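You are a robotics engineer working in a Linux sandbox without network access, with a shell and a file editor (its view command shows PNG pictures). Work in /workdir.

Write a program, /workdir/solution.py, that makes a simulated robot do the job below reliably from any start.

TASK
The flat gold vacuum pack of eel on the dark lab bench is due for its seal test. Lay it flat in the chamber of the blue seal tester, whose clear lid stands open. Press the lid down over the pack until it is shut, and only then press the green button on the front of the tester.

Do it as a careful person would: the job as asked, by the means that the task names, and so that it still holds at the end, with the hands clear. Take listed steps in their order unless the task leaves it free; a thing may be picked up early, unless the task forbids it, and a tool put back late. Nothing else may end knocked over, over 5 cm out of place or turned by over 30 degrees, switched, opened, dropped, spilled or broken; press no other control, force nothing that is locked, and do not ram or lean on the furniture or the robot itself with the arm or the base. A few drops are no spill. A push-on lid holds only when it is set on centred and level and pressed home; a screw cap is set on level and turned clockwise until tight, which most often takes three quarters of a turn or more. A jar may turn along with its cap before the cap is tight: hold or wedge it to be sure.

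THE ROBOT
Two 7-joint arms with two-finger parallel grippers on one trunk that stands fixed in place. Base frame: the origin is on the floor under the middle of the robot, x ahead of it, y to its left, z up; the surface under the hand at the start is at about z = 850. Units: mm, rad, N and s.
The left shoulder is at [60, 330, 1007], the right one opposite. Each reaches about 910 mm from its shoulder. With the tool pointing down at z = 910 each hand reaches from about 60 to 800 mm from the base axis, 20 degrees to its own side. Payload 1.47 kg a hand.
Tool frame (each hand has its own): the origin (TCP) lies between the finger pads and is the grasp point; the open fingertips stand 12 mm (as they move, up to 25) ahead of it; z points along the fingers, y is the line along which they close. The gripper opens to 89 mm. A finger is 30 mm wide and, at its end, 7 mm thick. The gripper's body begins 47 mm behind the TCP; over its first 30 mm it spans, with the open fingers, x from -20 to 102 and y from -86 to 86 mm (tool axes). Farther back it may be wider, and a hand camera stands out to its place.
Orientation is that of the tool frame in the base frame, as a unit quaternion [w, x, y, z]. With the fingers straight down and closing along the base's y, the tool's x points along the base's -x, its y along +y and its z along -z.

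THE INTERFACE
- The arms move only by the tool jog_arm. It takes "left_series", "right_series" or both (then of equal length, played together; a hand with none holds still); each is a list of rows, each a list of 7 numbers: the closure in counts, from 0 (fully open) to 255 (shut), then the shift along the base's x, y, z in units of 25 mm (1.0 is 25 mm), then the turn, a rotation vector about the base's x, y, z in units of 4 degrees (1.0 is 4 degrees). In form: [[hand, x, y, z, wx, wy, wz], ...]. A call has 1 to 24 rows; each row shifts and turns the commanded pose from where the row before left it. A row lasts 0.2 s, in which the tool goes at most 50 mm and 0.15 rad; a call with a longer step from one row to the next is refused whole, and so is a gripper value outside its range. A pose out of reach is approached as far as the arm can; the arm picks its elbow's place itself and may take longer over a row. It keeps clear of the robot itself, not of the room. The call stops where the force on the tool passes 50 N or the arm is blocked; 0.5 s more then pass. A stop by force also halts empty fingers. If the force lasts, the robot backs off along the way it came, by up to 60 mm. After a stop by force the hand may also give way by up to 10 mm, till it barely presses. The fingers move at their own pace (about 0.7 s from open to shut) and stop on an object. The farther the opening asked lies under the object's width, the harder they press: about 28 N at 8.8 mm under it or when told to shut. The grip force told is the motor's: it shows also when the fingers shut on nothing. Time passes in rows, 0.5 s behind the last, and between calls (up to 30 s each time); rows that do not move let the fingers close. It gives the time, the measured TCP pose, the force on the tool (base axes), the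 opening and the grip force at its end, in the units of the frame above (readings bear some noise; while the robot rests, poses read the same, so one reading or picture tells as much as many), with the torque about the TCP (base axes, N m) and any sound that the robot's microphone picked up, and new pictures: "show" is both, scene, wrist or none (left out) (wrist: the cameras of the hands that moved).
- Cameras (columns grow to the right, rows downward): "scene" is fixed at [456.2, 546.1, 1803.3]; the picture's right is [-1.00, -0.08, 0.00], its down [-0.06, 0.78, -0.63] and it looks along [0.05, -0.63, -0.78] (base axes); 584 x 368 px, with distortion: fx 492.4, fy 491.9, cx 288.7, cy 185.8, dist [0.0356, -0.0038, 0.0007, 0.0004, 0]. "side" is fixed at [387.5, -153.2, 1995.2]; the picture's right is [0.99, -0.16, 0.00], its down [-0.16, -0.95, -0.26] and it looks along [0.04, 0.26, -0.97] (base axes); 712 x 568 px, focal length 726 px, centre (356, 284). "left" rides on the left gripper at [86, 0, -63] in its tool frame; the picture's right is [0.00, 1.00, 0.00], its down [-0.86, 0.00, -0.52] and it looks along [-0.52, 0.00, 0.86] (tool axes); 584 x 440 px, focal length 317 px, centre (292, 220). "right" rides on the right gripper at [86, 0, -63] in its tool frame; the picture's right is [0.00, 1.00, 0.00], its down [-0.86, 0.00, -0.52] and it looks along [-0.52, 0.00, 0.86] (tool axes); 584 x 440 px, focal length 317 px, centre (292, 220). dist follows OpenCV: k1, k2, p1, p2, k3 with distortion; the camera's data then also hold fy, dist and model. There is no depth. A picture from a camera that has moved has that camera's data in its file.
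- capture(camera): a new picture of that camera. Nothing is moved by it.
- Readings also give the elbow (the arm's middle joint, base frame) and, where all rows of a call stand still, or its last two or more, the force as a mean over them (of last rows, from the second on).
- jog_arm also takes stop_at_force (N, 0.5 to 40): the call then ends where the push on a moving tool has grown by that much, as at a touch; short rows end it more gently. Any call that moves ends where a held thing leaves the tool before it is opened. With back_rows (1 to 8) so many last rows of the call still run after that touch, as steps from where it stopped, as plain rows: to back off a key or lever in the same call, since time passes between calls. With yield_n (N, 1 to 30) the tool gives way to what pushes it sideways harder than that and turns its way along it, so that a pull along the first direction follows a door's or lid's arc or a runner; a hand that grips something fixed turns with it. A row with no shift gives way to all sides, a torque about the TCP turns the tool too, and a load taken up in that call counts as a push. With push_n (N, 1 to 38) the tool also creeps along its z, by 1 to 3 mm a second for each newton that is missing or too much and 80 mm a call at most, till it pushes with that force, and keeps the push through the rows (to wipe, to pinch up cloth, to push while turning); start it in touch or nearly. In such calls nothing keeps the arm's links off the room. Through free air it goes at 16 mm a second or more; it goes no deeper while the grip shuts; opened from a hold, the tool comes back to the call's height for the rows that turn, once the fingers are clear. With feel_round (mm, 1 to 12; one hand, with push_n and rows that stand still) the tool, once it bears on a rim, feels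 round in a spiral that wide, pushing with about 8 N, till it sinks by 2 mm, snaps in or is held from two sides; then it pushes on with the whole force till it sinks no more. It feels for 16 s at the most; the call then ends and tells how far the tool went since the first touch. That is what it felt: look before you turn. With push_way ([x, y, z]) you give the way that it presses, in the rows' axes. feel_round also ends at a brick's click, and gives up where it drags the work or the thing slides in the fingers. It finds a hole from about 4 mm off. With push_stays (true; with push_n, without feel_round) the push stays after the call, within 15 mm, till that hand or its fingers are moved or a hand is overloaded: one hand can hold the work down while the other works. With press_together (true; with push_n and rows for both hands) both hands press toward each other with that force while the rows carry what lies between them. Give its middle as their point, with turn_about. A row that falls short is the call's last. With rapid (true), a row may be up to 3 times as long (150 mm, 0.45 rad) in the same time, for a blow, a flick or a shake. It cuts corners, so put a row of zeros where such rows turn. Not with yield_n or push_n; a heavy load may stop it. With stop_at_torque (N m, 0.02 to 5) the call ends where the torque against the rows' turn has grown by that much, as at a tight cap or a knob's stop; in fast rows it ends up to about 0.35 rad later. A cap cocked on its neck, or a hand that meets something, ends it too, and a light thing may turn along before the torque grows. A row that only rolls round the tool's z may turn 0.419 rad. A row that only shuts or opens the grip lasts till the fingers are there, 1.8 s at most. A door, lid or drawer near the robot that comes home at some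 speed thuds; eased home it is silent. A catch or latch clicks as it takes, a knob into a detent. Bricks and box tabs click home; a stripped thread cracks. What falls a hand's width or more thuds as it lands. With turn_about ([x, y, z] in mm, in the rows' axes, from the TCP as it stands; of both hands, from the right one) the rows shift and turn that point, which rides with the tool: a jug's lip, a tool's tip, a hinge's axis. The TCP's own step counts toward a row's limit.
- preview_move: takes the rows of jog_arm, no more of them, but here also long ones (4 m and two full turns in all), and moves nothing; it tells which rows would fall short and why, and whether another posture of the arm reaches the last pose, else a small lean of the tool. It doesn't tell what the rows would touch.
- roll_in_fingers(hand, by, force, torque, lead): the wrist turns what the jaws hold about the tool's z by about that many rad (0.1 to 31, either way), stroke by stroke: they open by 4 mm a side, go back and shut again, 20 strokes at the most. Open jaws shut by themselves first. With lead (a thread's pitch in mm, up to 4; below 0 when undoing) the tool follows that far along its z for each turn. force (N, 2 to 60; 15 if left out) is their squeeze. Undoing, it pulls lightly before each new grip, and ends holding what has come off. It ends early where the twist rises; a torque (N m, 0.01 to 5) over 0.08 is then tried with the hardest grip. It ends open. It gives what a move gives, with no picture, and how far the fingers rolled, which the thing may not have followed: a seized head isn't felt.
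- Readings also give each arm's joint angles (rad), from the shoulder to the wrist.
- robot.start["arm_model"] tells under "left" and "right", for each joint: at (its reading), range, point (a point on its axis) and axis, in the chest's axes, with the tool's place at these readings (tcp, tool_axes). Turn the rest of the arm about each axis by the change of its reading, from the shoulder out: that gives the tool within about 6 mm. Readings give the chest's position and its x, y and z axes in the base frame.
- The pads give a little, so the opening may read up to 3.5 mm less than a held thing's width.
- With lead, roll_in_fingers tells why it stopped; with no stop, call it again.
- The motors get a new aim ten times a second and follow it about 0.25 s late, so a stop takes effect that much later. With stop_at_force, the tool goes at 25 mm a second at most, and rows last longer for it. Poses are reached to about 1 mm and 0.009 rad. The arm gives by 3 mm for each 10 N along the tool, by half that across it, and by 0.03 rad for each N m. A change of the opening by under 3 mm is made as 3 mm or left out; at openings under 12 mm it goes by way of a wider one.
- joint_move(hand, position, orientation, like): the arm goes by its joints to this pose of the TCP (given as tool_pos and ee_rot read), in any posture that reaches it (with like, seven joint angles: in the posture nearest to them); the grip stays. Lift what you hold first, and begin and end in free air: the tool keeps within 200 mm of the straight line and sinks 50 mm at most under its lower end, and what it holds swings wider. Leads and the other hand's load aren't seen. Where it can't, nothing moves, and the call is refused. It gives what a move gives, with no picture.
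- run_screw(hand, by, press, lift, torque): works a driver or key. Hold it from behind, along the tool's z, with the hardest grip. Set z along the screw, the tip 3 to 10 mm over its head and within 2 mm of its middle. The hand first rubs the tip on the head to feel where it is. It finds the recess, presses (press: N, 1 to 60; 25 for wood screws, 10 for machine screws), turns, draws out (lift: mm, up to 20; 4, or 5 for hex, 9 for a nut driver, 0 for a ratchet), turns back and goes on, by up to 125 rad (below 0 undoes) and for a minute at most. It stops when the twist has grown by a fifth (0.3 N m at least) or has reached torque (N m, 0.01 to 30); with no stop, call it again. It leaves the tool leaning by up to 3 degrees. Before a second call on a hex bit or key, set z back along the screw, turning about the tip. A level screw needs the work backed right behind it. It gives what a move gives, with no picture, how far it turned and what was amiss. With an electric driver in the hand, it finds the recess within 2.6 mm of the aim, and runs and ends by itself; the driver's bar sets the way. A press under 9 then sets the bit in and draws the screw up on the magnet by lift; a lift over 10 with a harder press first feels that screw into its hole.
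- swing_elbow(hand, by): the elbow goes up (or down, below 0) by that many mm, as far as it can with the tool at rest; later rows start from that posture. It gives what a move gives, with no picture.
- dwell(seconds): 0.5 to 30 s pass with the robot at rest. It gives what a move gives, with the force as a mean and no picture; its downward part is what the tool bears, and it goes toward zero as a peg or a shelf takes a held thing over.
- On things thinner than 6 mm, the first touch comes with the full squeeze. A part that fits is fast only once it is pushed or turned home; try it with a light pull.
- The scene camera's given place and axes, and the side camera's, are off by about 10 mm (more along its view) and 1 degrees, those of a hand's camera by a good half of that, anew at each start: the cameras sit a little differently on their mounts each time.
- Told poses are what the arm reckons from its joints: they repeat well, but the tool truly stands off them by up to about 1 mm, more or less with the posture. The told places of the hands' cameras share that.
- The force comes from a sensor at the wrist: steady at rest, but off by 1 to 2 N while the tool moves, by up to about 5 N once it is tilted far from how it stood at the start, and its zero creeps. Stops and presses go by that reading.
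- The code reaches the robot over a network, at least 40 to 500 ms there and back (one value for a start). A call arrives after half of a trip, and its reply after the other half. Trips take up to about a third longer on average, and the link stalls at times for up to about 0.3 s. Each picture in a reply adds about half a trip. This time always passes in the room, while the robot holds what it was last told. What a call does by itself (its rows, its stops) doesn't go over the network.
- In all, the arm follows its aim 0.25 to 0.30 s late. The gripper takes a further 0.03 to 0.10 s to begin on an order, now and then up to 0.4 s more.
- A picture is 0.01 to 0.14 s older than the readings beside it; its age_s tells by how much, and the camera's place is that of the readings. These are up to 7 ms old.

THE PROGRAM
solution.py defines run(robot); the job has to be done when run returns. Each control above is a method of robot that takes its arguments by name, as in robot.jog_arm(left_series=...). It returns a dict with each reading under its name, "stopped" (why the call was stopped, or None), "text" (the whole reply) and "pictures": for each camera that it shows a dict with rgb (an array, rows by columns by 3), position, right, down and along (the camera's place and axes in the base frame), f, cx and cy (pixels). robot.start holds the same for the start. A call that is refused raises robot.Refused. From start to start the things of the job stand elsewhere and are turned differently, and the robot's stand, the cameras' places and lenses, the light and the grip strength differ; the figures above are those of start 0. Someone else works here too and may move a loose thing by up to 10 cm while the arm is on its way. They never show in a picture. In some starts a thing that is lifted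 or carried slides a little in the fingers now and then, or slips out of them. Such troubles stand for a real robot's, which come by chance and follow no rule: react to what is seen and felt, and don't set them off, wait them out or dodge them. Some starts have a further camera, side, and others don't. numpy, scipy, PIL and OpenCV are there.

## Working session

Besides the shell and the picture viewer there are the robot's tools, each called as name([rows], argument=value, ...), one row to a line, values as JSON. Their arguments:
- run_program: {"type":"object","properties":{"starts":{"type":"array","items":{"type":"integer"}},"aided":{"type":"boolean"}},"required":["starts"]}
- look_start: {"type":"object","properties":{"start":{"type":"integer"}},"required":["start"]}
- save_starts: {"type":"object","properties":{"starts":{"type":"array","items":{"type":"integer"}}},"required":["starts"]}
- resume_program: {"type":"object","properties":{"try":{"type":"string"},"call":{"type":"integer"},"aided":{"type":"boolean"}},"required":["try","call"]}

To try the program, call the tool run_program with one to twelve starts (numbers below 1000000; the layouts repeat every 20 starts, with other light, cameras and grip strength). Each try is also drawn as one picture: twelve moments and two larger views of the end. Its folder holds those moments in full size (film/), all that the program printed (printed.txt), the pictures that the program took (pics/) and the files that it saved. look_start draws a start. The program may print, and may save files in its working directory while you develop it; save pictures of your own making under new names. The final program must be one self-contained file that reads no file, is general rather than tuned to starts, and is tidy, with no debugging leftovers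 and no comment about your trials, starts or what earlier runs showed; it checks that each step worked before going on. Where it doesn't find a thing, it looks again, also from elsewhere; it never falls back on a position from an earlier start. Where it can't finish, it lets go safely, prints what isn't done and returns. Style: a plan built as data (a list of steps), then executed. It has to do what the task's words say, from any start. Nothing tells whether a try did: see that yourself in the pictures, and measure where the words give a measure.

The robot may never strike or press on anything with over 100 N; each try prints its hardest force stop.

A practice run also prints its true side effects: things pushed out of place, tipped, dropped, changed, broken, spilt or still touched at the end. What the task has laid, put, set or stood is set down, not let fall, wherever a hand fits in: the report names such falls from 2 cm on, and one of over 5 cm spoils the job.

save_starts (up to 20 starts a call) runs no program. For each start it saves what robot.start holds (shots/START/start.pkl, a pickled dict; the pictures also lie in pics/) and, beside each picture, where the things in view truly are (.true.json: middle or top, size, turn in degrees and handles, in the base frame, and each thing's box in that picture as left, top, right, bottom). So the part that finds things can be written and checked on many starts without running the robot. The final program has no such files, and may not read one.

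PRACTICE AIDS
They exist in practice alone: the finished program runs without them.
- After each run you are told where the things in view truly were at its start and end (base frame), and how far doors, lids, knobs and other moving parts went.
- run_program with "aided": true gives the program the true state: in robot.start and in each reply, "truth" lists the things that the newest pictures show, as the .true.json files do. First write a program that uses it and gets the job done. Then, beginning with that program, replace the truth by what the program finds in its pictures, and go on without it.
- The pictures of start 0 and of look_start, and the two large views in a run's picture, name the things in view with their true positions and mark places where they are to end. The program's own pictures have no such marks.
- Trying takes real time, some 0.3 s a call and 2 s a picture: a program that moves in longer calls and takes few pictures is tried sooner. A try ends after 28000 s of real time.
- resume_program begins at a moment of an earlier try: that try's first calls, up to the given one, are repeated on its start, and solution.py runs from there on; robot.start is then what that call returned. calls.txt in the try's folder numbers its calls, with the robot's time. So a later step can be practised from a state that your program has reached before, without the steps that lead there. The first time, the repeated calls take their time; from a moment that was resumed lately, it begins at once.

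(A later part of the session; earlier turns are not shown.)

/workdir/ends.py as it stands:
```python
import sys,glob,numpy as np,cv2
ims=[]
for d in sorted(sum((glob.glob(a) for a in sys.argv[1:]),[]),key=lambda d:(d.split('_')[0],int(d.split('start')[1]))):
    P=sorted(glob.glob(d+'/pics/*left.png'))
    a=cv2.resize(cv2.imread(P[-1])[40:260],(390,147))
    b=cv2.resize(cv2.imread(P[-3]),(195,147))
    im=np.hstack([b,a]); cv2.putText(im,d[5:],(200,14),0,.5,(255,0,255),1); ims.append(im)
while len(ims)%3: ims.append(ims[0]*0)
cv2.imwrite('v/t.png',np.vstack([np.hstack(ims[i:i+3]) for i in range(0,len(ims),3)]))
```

View /workdir/v/ends029.png

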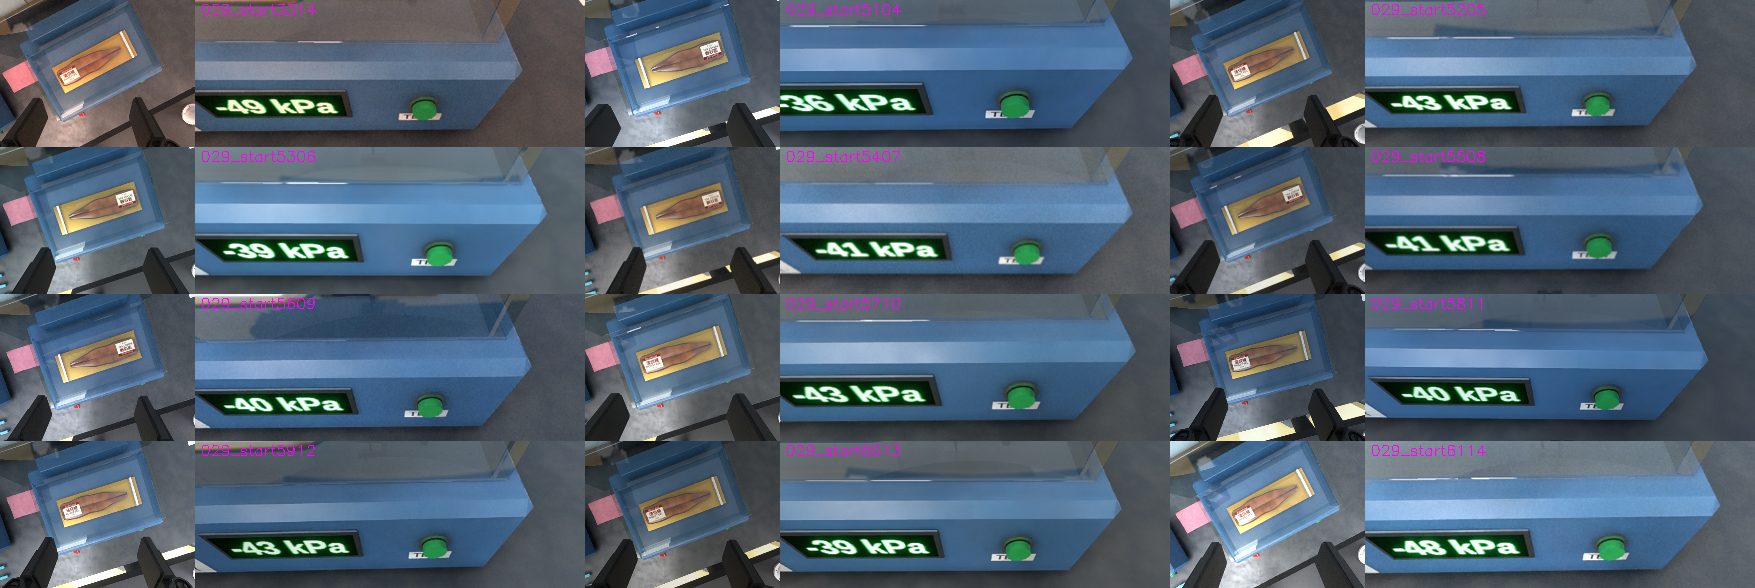

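run_program(starts=[8215,8316,8417,8518,8619,8700,8801,8902,9003,9115])

```text
start 8215: the program ran to its end; ended at 134 s after 64 calls; force stops 0; side effects: none; picture: runs/030_start8215/film.png
truly, at the start (base frame, mm): vacuum-packed eel middle [396.0, -229.0, 858.0], turned 46.0 degrees; seal tester chamber top [640.0, 100.0, 972.0], turned -90.0 degrees; seal tester lid middle [769.0, 100.0, 1165.0], turned to 96.0 degrees (shut 0.0, open 96.0); seal tester test button middle [482.0, -40.0, 925.0], slid to -0.0 (shut 0.0, open 4.0); seal tester power switch middle [479.0, 250.0, 915.0], turned to 90.0 degrees (shut 0.0, open 90.0)
truly, at the end (base frame, mm): vacuum-packed eel middle [638.0, 100.0, 980.0], turned 90.0 degrees; seal tester chamber top [640.0, 100.0, 972.0], turned -90.0 degrees; seal tester lid middle [640.0, 100.0, 1031.0], turned to -0.0 degrees (shut 0.0, open 96.0); seal tester test button middle [482.0, -40.0, 925.0], slid to -0.0 (shut 0.0, open 4.0); seal tester power switch middle [479.0, 250.0, 915.0], turned to 90.0 degrees (shut 0.0, open 90.0)
truly, parts that move: seal tester lid turns from 0 (shut) to 96 (open) degrees: 96 at the start, -0 to 96 on the way, -0 at the end; seal tester test button slides from 0 (shut) to 4 (open) mm: -0 at the start, -0 to 3 on the way, -0 at the end; seal tester power switch turns from 0 (shut) to 90 (open) degrees: 90 at the start, 90 to 90 on the way, 90 at the end; north lab bench sixth unit top drawer slides from 0 (shut) to 432 (open) mm: 0 at the start, 0 to 0 on the way, 0 at the end; north lab bench fifth unit top drawer slides from 0 (shut) to 432 (open) mm: 0 at the start, 0 to 0 on the way, 0 at the end
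done: find the tester
done: find the pack
done: get over the pack
done: pick the pack up
done: bring the pack over the chamber
done: lay the pack in the chamber
done: check that the pack lies flat
done: take the lid's handle
done: lower the lid
done: press the lid shut
done: press the green button
done: clear the hands

start 8316: the program ran to its end; ended at 125 s after 62 calls; force stops 0; side effects: none; picture: runs/030_start8316/film.png
truly, at the start (base frame, mm): vacuum-packed eel middle [354.0, -162.0, 858.0], turned 180.0 degrees; seal tester chamber top [590.0, 150.0, 972.0], turned -90.0 degrees; seal tester lid middle [719.0, 150.0, 1165.0], turned to 96.0 degrees (shut 0.0, open 96.0); seal tester test button middle [432.0, 10.0, 925.0], slid to -0.0 (shut 0.0, open 4.0); seal tester power switch middle [429.0, 300.0, 915.0], turned to 90.0 degrees (shut 0.0, open 90.0)
truly, at the end (base frame, mm): vacuum-packed eel middle [587.0, 149.0, 980.0], turned -91.0 degrees; seal tester chamber top [590.0, 150.0, 972.0], turned -90.0 degrees; seal tester lid middle [590.0, 150.0, 1031.0], turned to -0.0 degrees (shut 0.0, open 96.0); seal tester test button middle [432.0, 10.0, 925.0], slid to -0.0 (shut 0.0, open 4.0); seal tester power switch middle [429.0, 300.0, 915.0], turned to 90.0 degrees (shut 0.0, open 90.0)
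truly, parts that move: seal tester lid turns from 0 (shut) to 96 (open) degrees: 96 at the start, -0 to 96 on the way, -0 at the end; seal tester test button slides from 0 (shut) to 4 (open) mm: -0 at the start, -0 to 3.6 on the way, -0 at the end; seal tester power switch turns from 0 (shut) to 90 (open) degrees: 90 at the start, 90 to 90 on the way, 90 at the end; north lab bench sixth unit top drawer slides from 0 (shut) to 432 (open) mm: 0 at the start, 0 to 0 on the way, 0 at the end; north lab bench fifth unit top drawer slides from 0 (shut) to 432 (open) mm: 0 at the start, 0 to 0 on the way, 0 at the end
done: find the tester
done: find the pack
done: get over the pack
done: pick the pack up
done: bring the pack over the chamber
done: lay the pack in the chamber
done: check that the pack lies flat
done: take the lid's handle
done: lower the lid
done: press the lid shut
done: press the green button
done: clear the hands

start 8417: the program ran to its end; ended at 135 s after 63 calls; force stops 0; side effects: none; picture: runs/030_start8417/film.png
truly, at the start (base frame, mm): vacuum-packed eel middle [403.0, -212.0, 858.0], turned -12.0 degrees; seal tester chamber top [590.0, 100.0, 972.0], turned -90.0 degrees; seal tester lid middle [719.0, 100.0, 1165.0], turned to 96.0 degrees (shut 0.0, open 96.0); seal tester test button middle [432.0, -40.0, 925.0], slid to -0.0 (shut 0.0, open 4.0); seal tester power switch middle [429.0, 250.0, 915.0], turned to 90.0 degrees (shut 0.0, open 90.0); swab reader read button middle [512.0, 590.0, 920.0], slid to -0.0 (shut 0.0, open 4.0)
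truly, at the end (base frame, mm): vacuum-packed eel middle [586.0, 98.0, 980.0], turned 90.0 degrees; seal tester chamber top [590.0, 100.0, 972.0], turned -90.0 degrees; seal tester lid middle [590.0, 100.0, 1031.0], turned to -0.0 degrees (shut 0.0, open 96.0); seal tester test button middle [432.0, -40.0, 925.0], slid to -0.0 (shut 0.0, open 4.0); seal tester power switch middle [429.0, 250.0, 915.0], turned to 90.0 degrees (shut 0.0, open 90.0)
truly, parts that move: seal tester lid turns from 0 (shut) to 96 (open) degrees: 96 at the start, -0 to 96 on the way, -0 at the end; seal tester test button slides from 0 (shut) to 4 (open) mm: -0 at the start, -0 to 3.2 on the way, -0 at the end; seal tester power switch turns from 0 (shut) to 90 (open) degrees: 90 at the start, 90 to 90 on the way, 90 at the end; swab reader read button slides from 0 (shut) to 4 (open) mm: -0 at the start, -0 to -0 on the way, -0 at the end; north lab bench sixth unit top drawer slides from 0 (shut) to 432 (open) mm: 0 at the start, 0 to 0 on the way, 0 at the end; north lab bench fifth unit top drawer slides from 0 (shut) to 432 (open) mm: 0 at the start, 0 to 0 on the way, 0 at the end
done: find the tester
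done: find the pack
done: get over the pack
done: pick the pack up
done: bring the pack over the chamber
done: lay the pack in the chamber
done: check that the pack lies flat
done: take the lid's handle
done: lower the lid
done: press the lid shut
done: press the green button
done: clear the hands

start 8518: the program ran to its end; ended at 171 s after 75 calls; force stops 0; side effects: none; picture: runs/030_start8518/film.png
truly, at the start (base frame, mm): vacuum-packed eel middle [335.0, -78.0, 858.0], turned -120.0 degrees; seal tester chamber top [590.0, 50.0, 972.0], turned -90.0 degrees; seal tester lid middle [719.0, 50.0, 1165.0], turned to 96.0 degrees (shut 0.0, open 96.0); seal tester test button middle [432.0, -90.0, 925.0], slid to -0.0 (shut 0.0, open 4.0); seal tester power switch middle [429.0, 200.0, 915.0], turned to 90.0 degrees (shut 0.0, open 90.0); swab reader read button middle [512.0, 540.0, 920.0], slid to -0.0 (shut 0.0, open 4.0)
truly, at the end (base frame, mm): vacuum-packed eel middle [587.0, 44.0, 980.0], turned -91.0 degrees; seal tester chamber top [590.0, 50.0, 972.0], turned -90.0 degrees; seal tester lid middle [590.0, 50.0, 1031.0], turned to -0.0 degrees (shut 0.0, open 96.0); seal tester test button middle [432.0, -90.0, 925.0], slid to -0.0 (shut 0.0, open 4.0); seal tester power switch middle [429.0, 200.0, 915.0], turned to 90.0 degrees (shut 0.0, open 90.0)
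truly, parts that move: seal tester lid turns from 0 (shut) to 96 (open) degrees: 96 at the start, -0 to 96 on the way, -0 at the end; seal tester test button slides from 0 (shut) to 4 (open) mm: -0 at the start, -0 to 3 on the way, -0 at the end; seal tester power switch turns from 0 (shut) to 90 (open) degrees: 90 at the start, 90 to 90 on the way, 90 at the end; swab reader read button slides from 0 (shut) to 4 (open) mm: -0 at the start, -0 to -0 on the way, -0 at the end; north lab bench sixth unit top drawer slides from 0 (shut) to 432 (open) mm: 0 at the start, 0 to 0 on the way, 0 at the end; north lab bench fifth unit top drawer slides from 0 (shut) to 432 (open) mm: 0 at the start, 0 to 0 on the way, 0 at the end
done: find the tester
done: find the pack
done: get over the pack
done: pick the pack up
done: bring the pack over the chamber
done: lay the pack in the chamber
done: check that the pack lies flat
done: take the lid's handle
done: lower the lid
done: press the lid shut
done: press the green button
done: clear the hands

start 8619: the program ran to its end; ended at 144 s after 73 calls; force stops 0; side effects: none; picture: runs/030_start8619/film.png
truly, at the start (base frame, mm): vacuum-packed eel middle [394.0, 175.0, 858.0], turned -85.0 degrees; seal tester chamber top [640.0, 100.0, 972.0], turned -90.0 degrees; seal tester lid middle [769.0, 100.0, 1165.0], turned to 96.0 degrees (shut 0.0, open 96.0); seal tester test button middle [482.0, -40.0, 925.0], slid to -0.0 (shut 0.0, open 4.0); seal tester power switch middle [479.0, 250.0, 915.0], turned to 90.0 degrees (shut 0.0, open 90.0)
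truly, at the end (base frame, mm): vacuum-packed eel middle [637.0, 102.0, 980.0], turned -90.0 degrees; seal tester chamber top [640.0, 100.0, 972.0], turned -90.0 degrees; seal tester lid middle [640.0, 100.0, 1031.0], turned to -0.0 degrees (shut 0.0, open 96.0); seal tester test button middle [482.0, -40.0, 925.0], slid to -0.0 (shut 0.0, open 4.0); seal tester power switch middle [479.0, 250.0, 915.0], turned to 90.0 degrees (shut 0.0, open 90.0)
truly, parts that move: seal tester lid turns from 0 (shut) to 96 (open) degrees: 96 at the start, -0 to 96 on the way, -0 at the end; seal tester test button slides from 0 (shut) to 4 (open) mm: -0 at the start, -0 to 2.8 on the way, -0 at the end; seal tester power switch turns from 0 (shut) to 90 (open) degrees: 90 at the start, 90 to 90 on the way, 90 at the end; north lab bench fifth unit top drawer slides from 0 (shut) to 432 (open) mm: 0 at the start, 0 to 0 on the way, 0 at the end; swab reader read button slides from 0 (shut) to 4 (open) mm: -0 at the start, -0 to -0 on the way, -0 at the end; north lab bench fifth unit second drawer slides from 0 (shut) to 432 (open) mm: 0 at the start, 0 to 0 on the way, 0 at the end; north lab bench sixth unit top drawer slides from 0 (shut) to 432 (open) mm: 0 at the start, 0 to 0 on the way, 0 at the end
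done: find the tester
done: find the pack
done: get over the pack
done: pick the pack up
done: bring the pack over the chamber
done: lay the pack in the chamber
done: check that the pack lies flat
done: take the lid's handle
done: lower the lid
done: press the lid shut
done: press the green button
done: clear the hands

start 8700: the program ran to its end; ended at 144 s after 64 calls; force stops 0; side effects: none; picture: runs/030_start8700/film.png
truly, at the start (base frame, mm): vacuum-packed eel middle [330.0, -48.0, 858.0], turned 63.0 degrees; seal tester chamber top [590.0, 150.0, 972.0], turned -90.0 degrees; seal tester lid middle [719.0, 150.0, 1165.0], turned to 96.0 degrees (shut 0.0, open 96.0); seal tester test button middle [432.0, 10.0, 925.0], slid to -0.0 (shut 0.0, open 4.0); seal tester power switch middle [429.0, 300.0, 915.0], turned to 90.0 degrees (shut 0.0, open 90.0)
truly, at the end (base frame, mm): vacuum-packed eel middle [586.0, 149.0, 980.0], turned 89.0 degrees; seal tester chamber top [590.0, 150.0, 972.0], turned -90.0 degrees; seal tester lid middle [590.0, 150.0, 1031.0], turned to -0.0 degrees (shut 0.0, open 96.0); seal tester test button middle [432.0, 10.0, 925.0], slid to -0.0 (shut 0.0, open 4.0); seal tester power switch middle [429.0, 300.0, 915.0], turned to 90.0 degrees (shut 0.0, open 90.0)
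truly, parts that move: seal tester lid turns from 0 (shut) to 96 (open) degrees: 96 at the start, -0 to 96 on the way, -0 at the end; seal tester test button slides from 0 (shut) to 4 (open) mm: -0 at the start, -0 to 2.8 on the way, -0 at the end; seal tester power switch turns from 0 (shut) to 90 (open) degrees: 90 at the start, 90 to 90 on the way, 90 at the end; north lab bench sixth unit top drawer slides from 0 (shut) to 432 (open) mm: 0 at the start, 0 to 0 on the way, 0 at the end; north lab bench fifth unit top drawer slides from 0 (shut) to 432 (open) mm: 0 at the start, 0 to 0 on the way, 0 at the end
done: find the tester
done: find the pack
done: get over the pack
done: pick the pack up
done: bring the pack over the chamber
done: lay the pack in the chamber
done: check that the pack lies flat
done: take the lid's handle
done: lower the lid
done: press the lid shut
done: press the green button
done: clear the hands

start 8801: the program ran to its end; ended at 124 s after 63 calls; force stops 0; side effects: none; picture: runs/030_start8801/film.png
truly, at the start (base frame, mm): vacuum-packed eel middle [304.0, -166.0, 858.0], turned -85.0 degrees; seal tester chamber top [590.0, 50.0, 972.0], turned -90.0 degrees; seal tester lid middle [719.0, 50.0, 1165.0], turned to 96.0 degrees (shut 0.0, open 96.0); seal tester test button middle [432.0, -90.0, 925.0], slid to -0.0 (shut 0.0, open 4.0); seal tester power switch middle [429.0, 200.0, 915.0], turned to 90.0 degrees (shut 0.0, open 90.0); swab reader read button middle [512.0, 540.0, 920.0], slid to -0.0 (shut 0.0, open 4.0)
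truly, at the end (base frame, mm): vacuum-packed eel middle [589.0, 44.0, 980.0], turned -90.0 degrees; seal tester chamber top [590.0, 50.0, 972.0], turned -90.0 degrees; seal tester lid middle [590.0, 50.0, 1031.0], turned to -0.0 degrees (shut 0.0, open 96.0); seal tester test button middle [432.0, -90.0, 925.0], slid to -0.0 (shut 0.0, open 4.0); seal tester power switch middle [429.0, 200.0, 915.0], turned to 90.0 degrees (shut 0.0, open 90.0)
truly, parts that move: seal tester lid turns from 0 (shut) to 96 (open) degrees: 96 at the start, -0 to 96 on the way, -0 at the end; seal tester test button slides from 0 (shut) to 4 (open) mm: -0 at the start, -0 to 2.6 on the way, -0 at the end; seal tester power switch turns from 0 (shut) to 90 (open) degrees: 90 at the start, 90 to 90 on the way, 90 at the end; swab reader read button slides from 0 (shut) to 4 (open) mm: -0 at the start, -0 to -0 on the way, -0 at the end; north lab bench sixth unit top drawer slides from 0 (shut) to 432 (open) mm: 0 at the start, 0 to 0 on the way, 0 at the end; north lab bench fifth unit top drawer slides from 0 (shut) to 432 (open) mm: 0 at the start, 0 to 0 on the way, 0 at the end
done: find the tester
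done: find the pack
done: get over the pack
done: pick the pack up
done: bring the pack over the chamber
done: lay the pack in the chamber
done: check that the pack lies flat
done: take the lid's handle
done: lower the lid
done: press the lid shut
done: press the green button
done: clear the hands

start 8902: the program ran to its end; ended at 252 s after 112 calls; force stops 0; side effects: none; picture: runs/030_start8902/film.png
truly, at the start (base frame, mm): vacuum-packed eel middle [420.0, 222.0, 858.0], turned -87.0 degrees; seal tester chamber top [640.0, 100.0, 972.0], turned -90.0 degrees; seal tester lid middle [769.0, 100.0, 1165.0], turned to 96.0 degrees (shut 0.0, open 96.0); seal tester test button middle [482.0, -40.0, 925.0], slid to -0.0 (shut 0.0, open 4.0); seal tester power switch middle [479.0, 250.0, 915.0], turned to 90.0 degrees (shut 0.0, open 90.0)
truly, at the end (base frame, mm): vacuum-packed eel middle [636.0, 101.0, 980.0], turned -90.0 degrees; seal tester chamber top [640.0, 100.0, 972.0], turned -90.0 degrees; seal tester lid middle [640.0, 100.0, 1031.0], turned to -0.0 degrees (shut 0.0, open 96.0); seal tester test button middle [482.0, -40.0, 925.0], slid to -0.0 (shut 0.0, open 4.0); seal tester power switch middle [479.0, 250.0, 915.0], turned to 90.0 degrees (shut 0.0, open 90.0)
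truly, parts that move: seal tester lid turns from 0 (shut) to 96 (open) degrees: 96 at the start, -0 to 96 on the way, -0 at the end; seal tester test button slides from 0 (shut) to 4 (open) mm: -0 at the start, -0 to 3.2 on the way, -0 at the end; seal tester power switch turns from 0 (shut) to 90 (open) degrees: 90 at the start, 90 to 90 on the way, 90 at the end; north lab bench fifth unit top drawer slides from 0 (shut) to 432 (open) mm: 0 at the start, 0 to 0 on the way, 0 at the end; north lab bench fifth unit second drawer slides from 0 (shut) to 432 (open) mm: 0 at the start, 0 to 0 on the way, 0 at the end; swab reader read button slides from 0 (shut) to 4 (open) mm: -0 at the start, -0 to -0 on the way, -0 at the end; north lab bench sixth unit top drawer slides from 0 (shut) to 432 (open) mm: 0 at the start, 0 to 0 on the way, 0 at the end
done: find the tester
done: find the pack
done: get over the pack
done: pick the pack up
could not bring the pack over the chamber: the left arm did not get through (stopped in row 1 (left hand): the held thing left the tool; the commanded pose is now the measured one)
done: find the pack
done: get over the pack
done: pick the pack up
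could not bring the pack over the chamber: the pack slipped out on the way
done: find the pack
done: get over the pack
done: pick the pack up
done: bring the pack over the chamber
done: lay the pack in the chamber
done: check that the pack lies flat
done: take the lid's handle
done: lower the lid
done: press the lid shut
done: press the green button
done: clear the hands

start 9003: the program ran to its end; ended at 132 s after 63 calls; force stops 0; side effects: none; picture: runs/030_start9003/film.png
truly, at the start (base frame, mm): vacuum-packed eel middle [455.0, -274.0, 858.0], turned -39.0 degrees; seal tester chamber top [640.0, 50.0, 972.0], turned -90.0 degrees; seal tester lid middle [769.0, 50.0, 1165.0], turned to 96.0 degrees (shut 0.0, open 96.0); seal tester test button middle [482.0, -90.0, 925.0], slid to -0.0 (shut 0.0, open 4.0); seal tester power switch middle [479.0, 200.0, 915.0], turned to 90.0 degrees (shut 0.0, open 90.0); swab reader read button middle [562.0, 540.0, 920.0], slid to -0.0 (shut 0.0, open 4.0)
truly, at the end (base frame, mm): vacuum-packed eel middle [636.0, 49.0, 980.0], turned -90.0 degrees; seal tester chamber top [640.0, 50.0, 972.0], turned -90.0 degrees; seal tester lid middle [640.0, 50.0, 1031.0], turned to -0.0 degrees (shut 0.0, open 96.0); seal tester test button middle [482.0, -90.0, 925.0], slid to -0.0 (shut 0.0, open 4.0)
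truly, parts that move: seal tester lid turns from 0 (shut) to 96 (open) degrees: 96 at the start, -0 to 96 on the way, -0 at the end; seal tester test button slides from 0 (shut) to 4 (open) mm: -0 at the start, -0 to 3.5 on the way, -0 at the end; seal tester power switch turns from 0 (shut) to 90 (open) degrees: 90 at the start, 90 to 90 on the way, 90 at the end; swab reader read button slides from 0 (shut) to 4 (open) mm: -0 at the start, -0 to -0 on the way, -0 at the end; north lab bench sixth unit top drawer slides from 0 (shut) to 432 (open) mm: 0 at the start, 0 to 0 on the way, 0 at the end; north lab bench fifth unit top drawer slides from 0 (shut) to 432 (open) mm: 0 at the start, 0 to 0 on the way, 0 at the end
done: find the tester
done: find the pack
done: get over the pack
done: pick the pack up
done: bring the pack over the chamber
done: lay the pack in the chamber
done: check that the pack lies flat
done: take the lid's handle
done: lower the lid
done: press the lid shut
done: press the green button
done: clear the hands

start 9115: the program ran to its end; ended at 178 s after 81 calls; force stops 0; side effects: none; picture: runs/030_start9115/film.png
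truly, at the start (base frame, mm): vacuum-packed eel middle [396.0, -229.0, 858.0], turned 46.0 degrees; seal tester chamber top [640.0, 100.0, 972.0], turned -90.0 degrees; seal tester lid middle [769.0, 100.0, 1165.0], turned to 96.0 degrees (shut 0.0, open 96.0); seal tester test button middle [482.0, -40.0, 925.0], slid to -0.0 (shut 0.0, open 4.0); seal tester power switch middle [479.0, 250.0, 915.0], turned to 90.0 degrees (shut 0.0, open 90.0)
truly, at the end (base frame, mm): vacuum-packed eel middle [634.0, 100.0, 980.0], turned 91.0 degrees; seal tester chamber top [640.0, 100.0, 972.0], turned -90.0 degrees; seal tester lid middle [640.0, 100.0, 1031.0], turned to -0.0 degrees (shut 0.0, open 96.0); seal tester test button middle [482.0, -40.0, 925.0], slid to -0.0 (shut 0.0, open 4.0); seal tester power switch middle [479.0, 250.0, 915.0], turned to 90.0 degrees (shut 0.0, open 90.0)
truly, parts that move: seal tester lid turns from 0 (shut) to 96 (open) degrees: 96 at the start, -0 to 96 on the way, -0 at the end; seal tester test button slides from 0 (shut) to 4 (open) mm: -0 at the start, -0 to 3.6 on the way, -0 at the end; seal tester power switch turns from 0 (shut) to 90 (open) degrees: 90 at the start, 90 to 90 on the way, 90 at the end; north lab bench sixth unit top drawer slides from 0 (shut) to 432 (open) mm: 0 at the start, 0 to 0 on the way, 0 at the end; north lab bench fifth unit top drawer slides from 0 (shut) to 432 (open) mm: 0 at the start, 0 to 0 on the way, 0 at the end
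done: find the tester
done: find the pack
done: get over the pack
done: pick the pack up
could not bring the pack over the chamber: the left arm did not get through (stopped in row 4 (left hand): the held thing left the tool; the commanded pose is now the measured one)
done: find the pack
done: get over the pack
done: pick the pack up
done: bring the pack over the chamber
done: lay the pack in the chamber
done: check that the pack lies flat
done: take the lid's handle
done: lower the lid
done: press the lid shut
done: press the green button
done: clear the hands
```

```bash
cd /workdir && python3 ends.py 'runs/030*' && cp v/t.png v/ends030.png && cmp main.py solution.py && cmp solution.py runs/030_start9115/solution.py && echo same; grep -nE "^(import|from) |open\(|truth|trial|start [0-9]" solution.py; for s in 8902 9115; do echo $s; cut -c1-60 runs/030_start$s/calls.txt | sed -n '1,2p'; done
```

```text
same
6:from collections import Counter, namedtuple
7:from contextlib import suppress
8:from copy import copy
9:from itertools import product
11:import cv2
12:import numpy as np
13:from scipy.ndimage import map_coordinates
14:from scipy.optimize import least_squares
15:from scipy.spatial.transform import Rotation
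8902
1 6.2 s jog_arm
2 9.1 s jog_arm
9115
1 6.1 s jog_arm
2 8.9 s jog_arm
```

View /workdir/v/ends030.png

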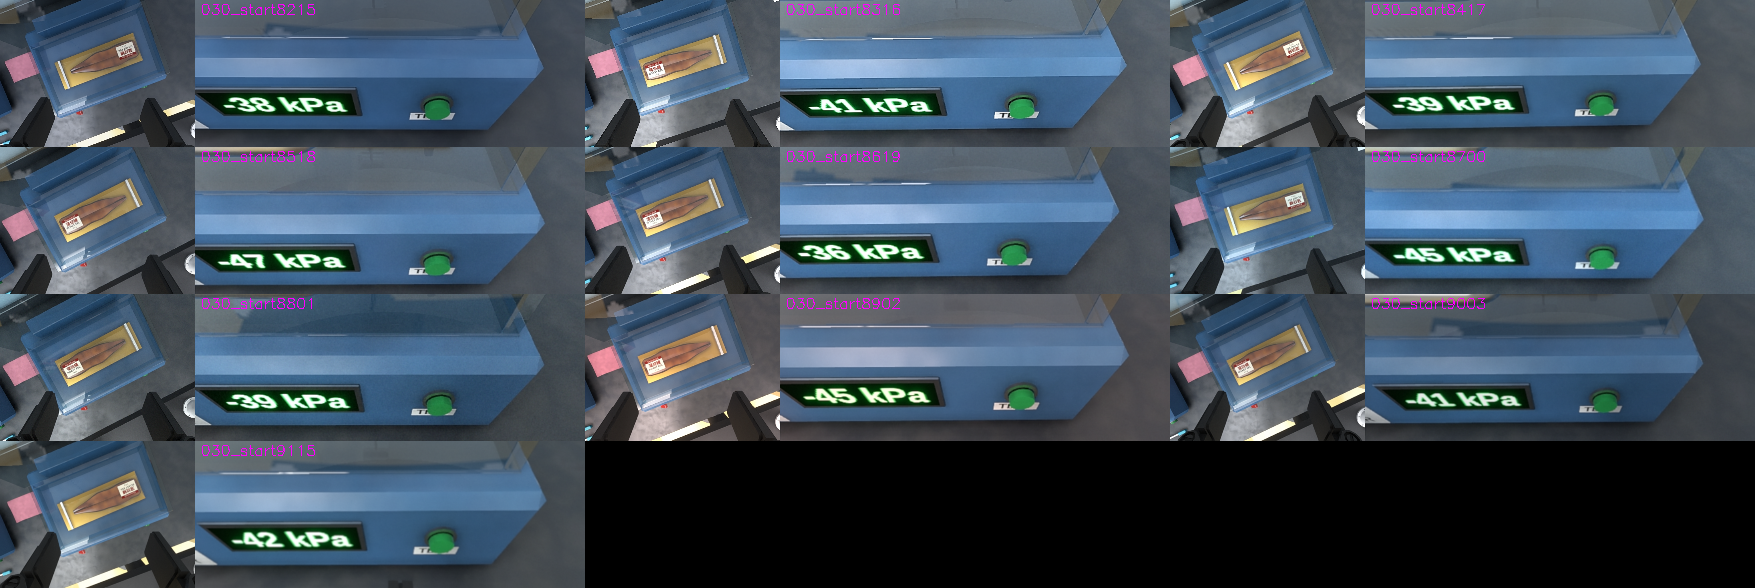

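View /workdir/runs/030_start8902/film.png

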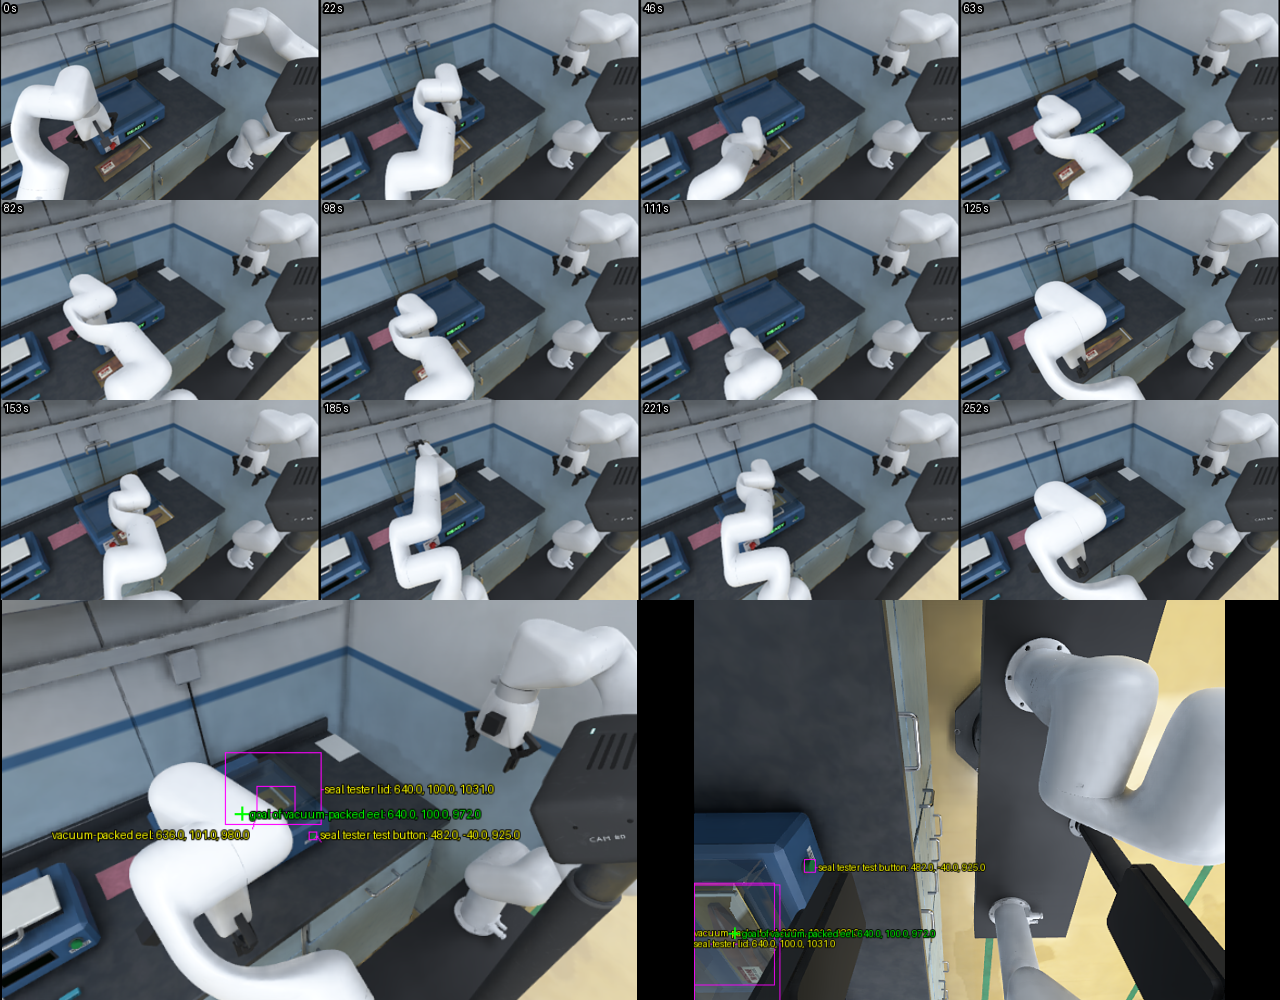

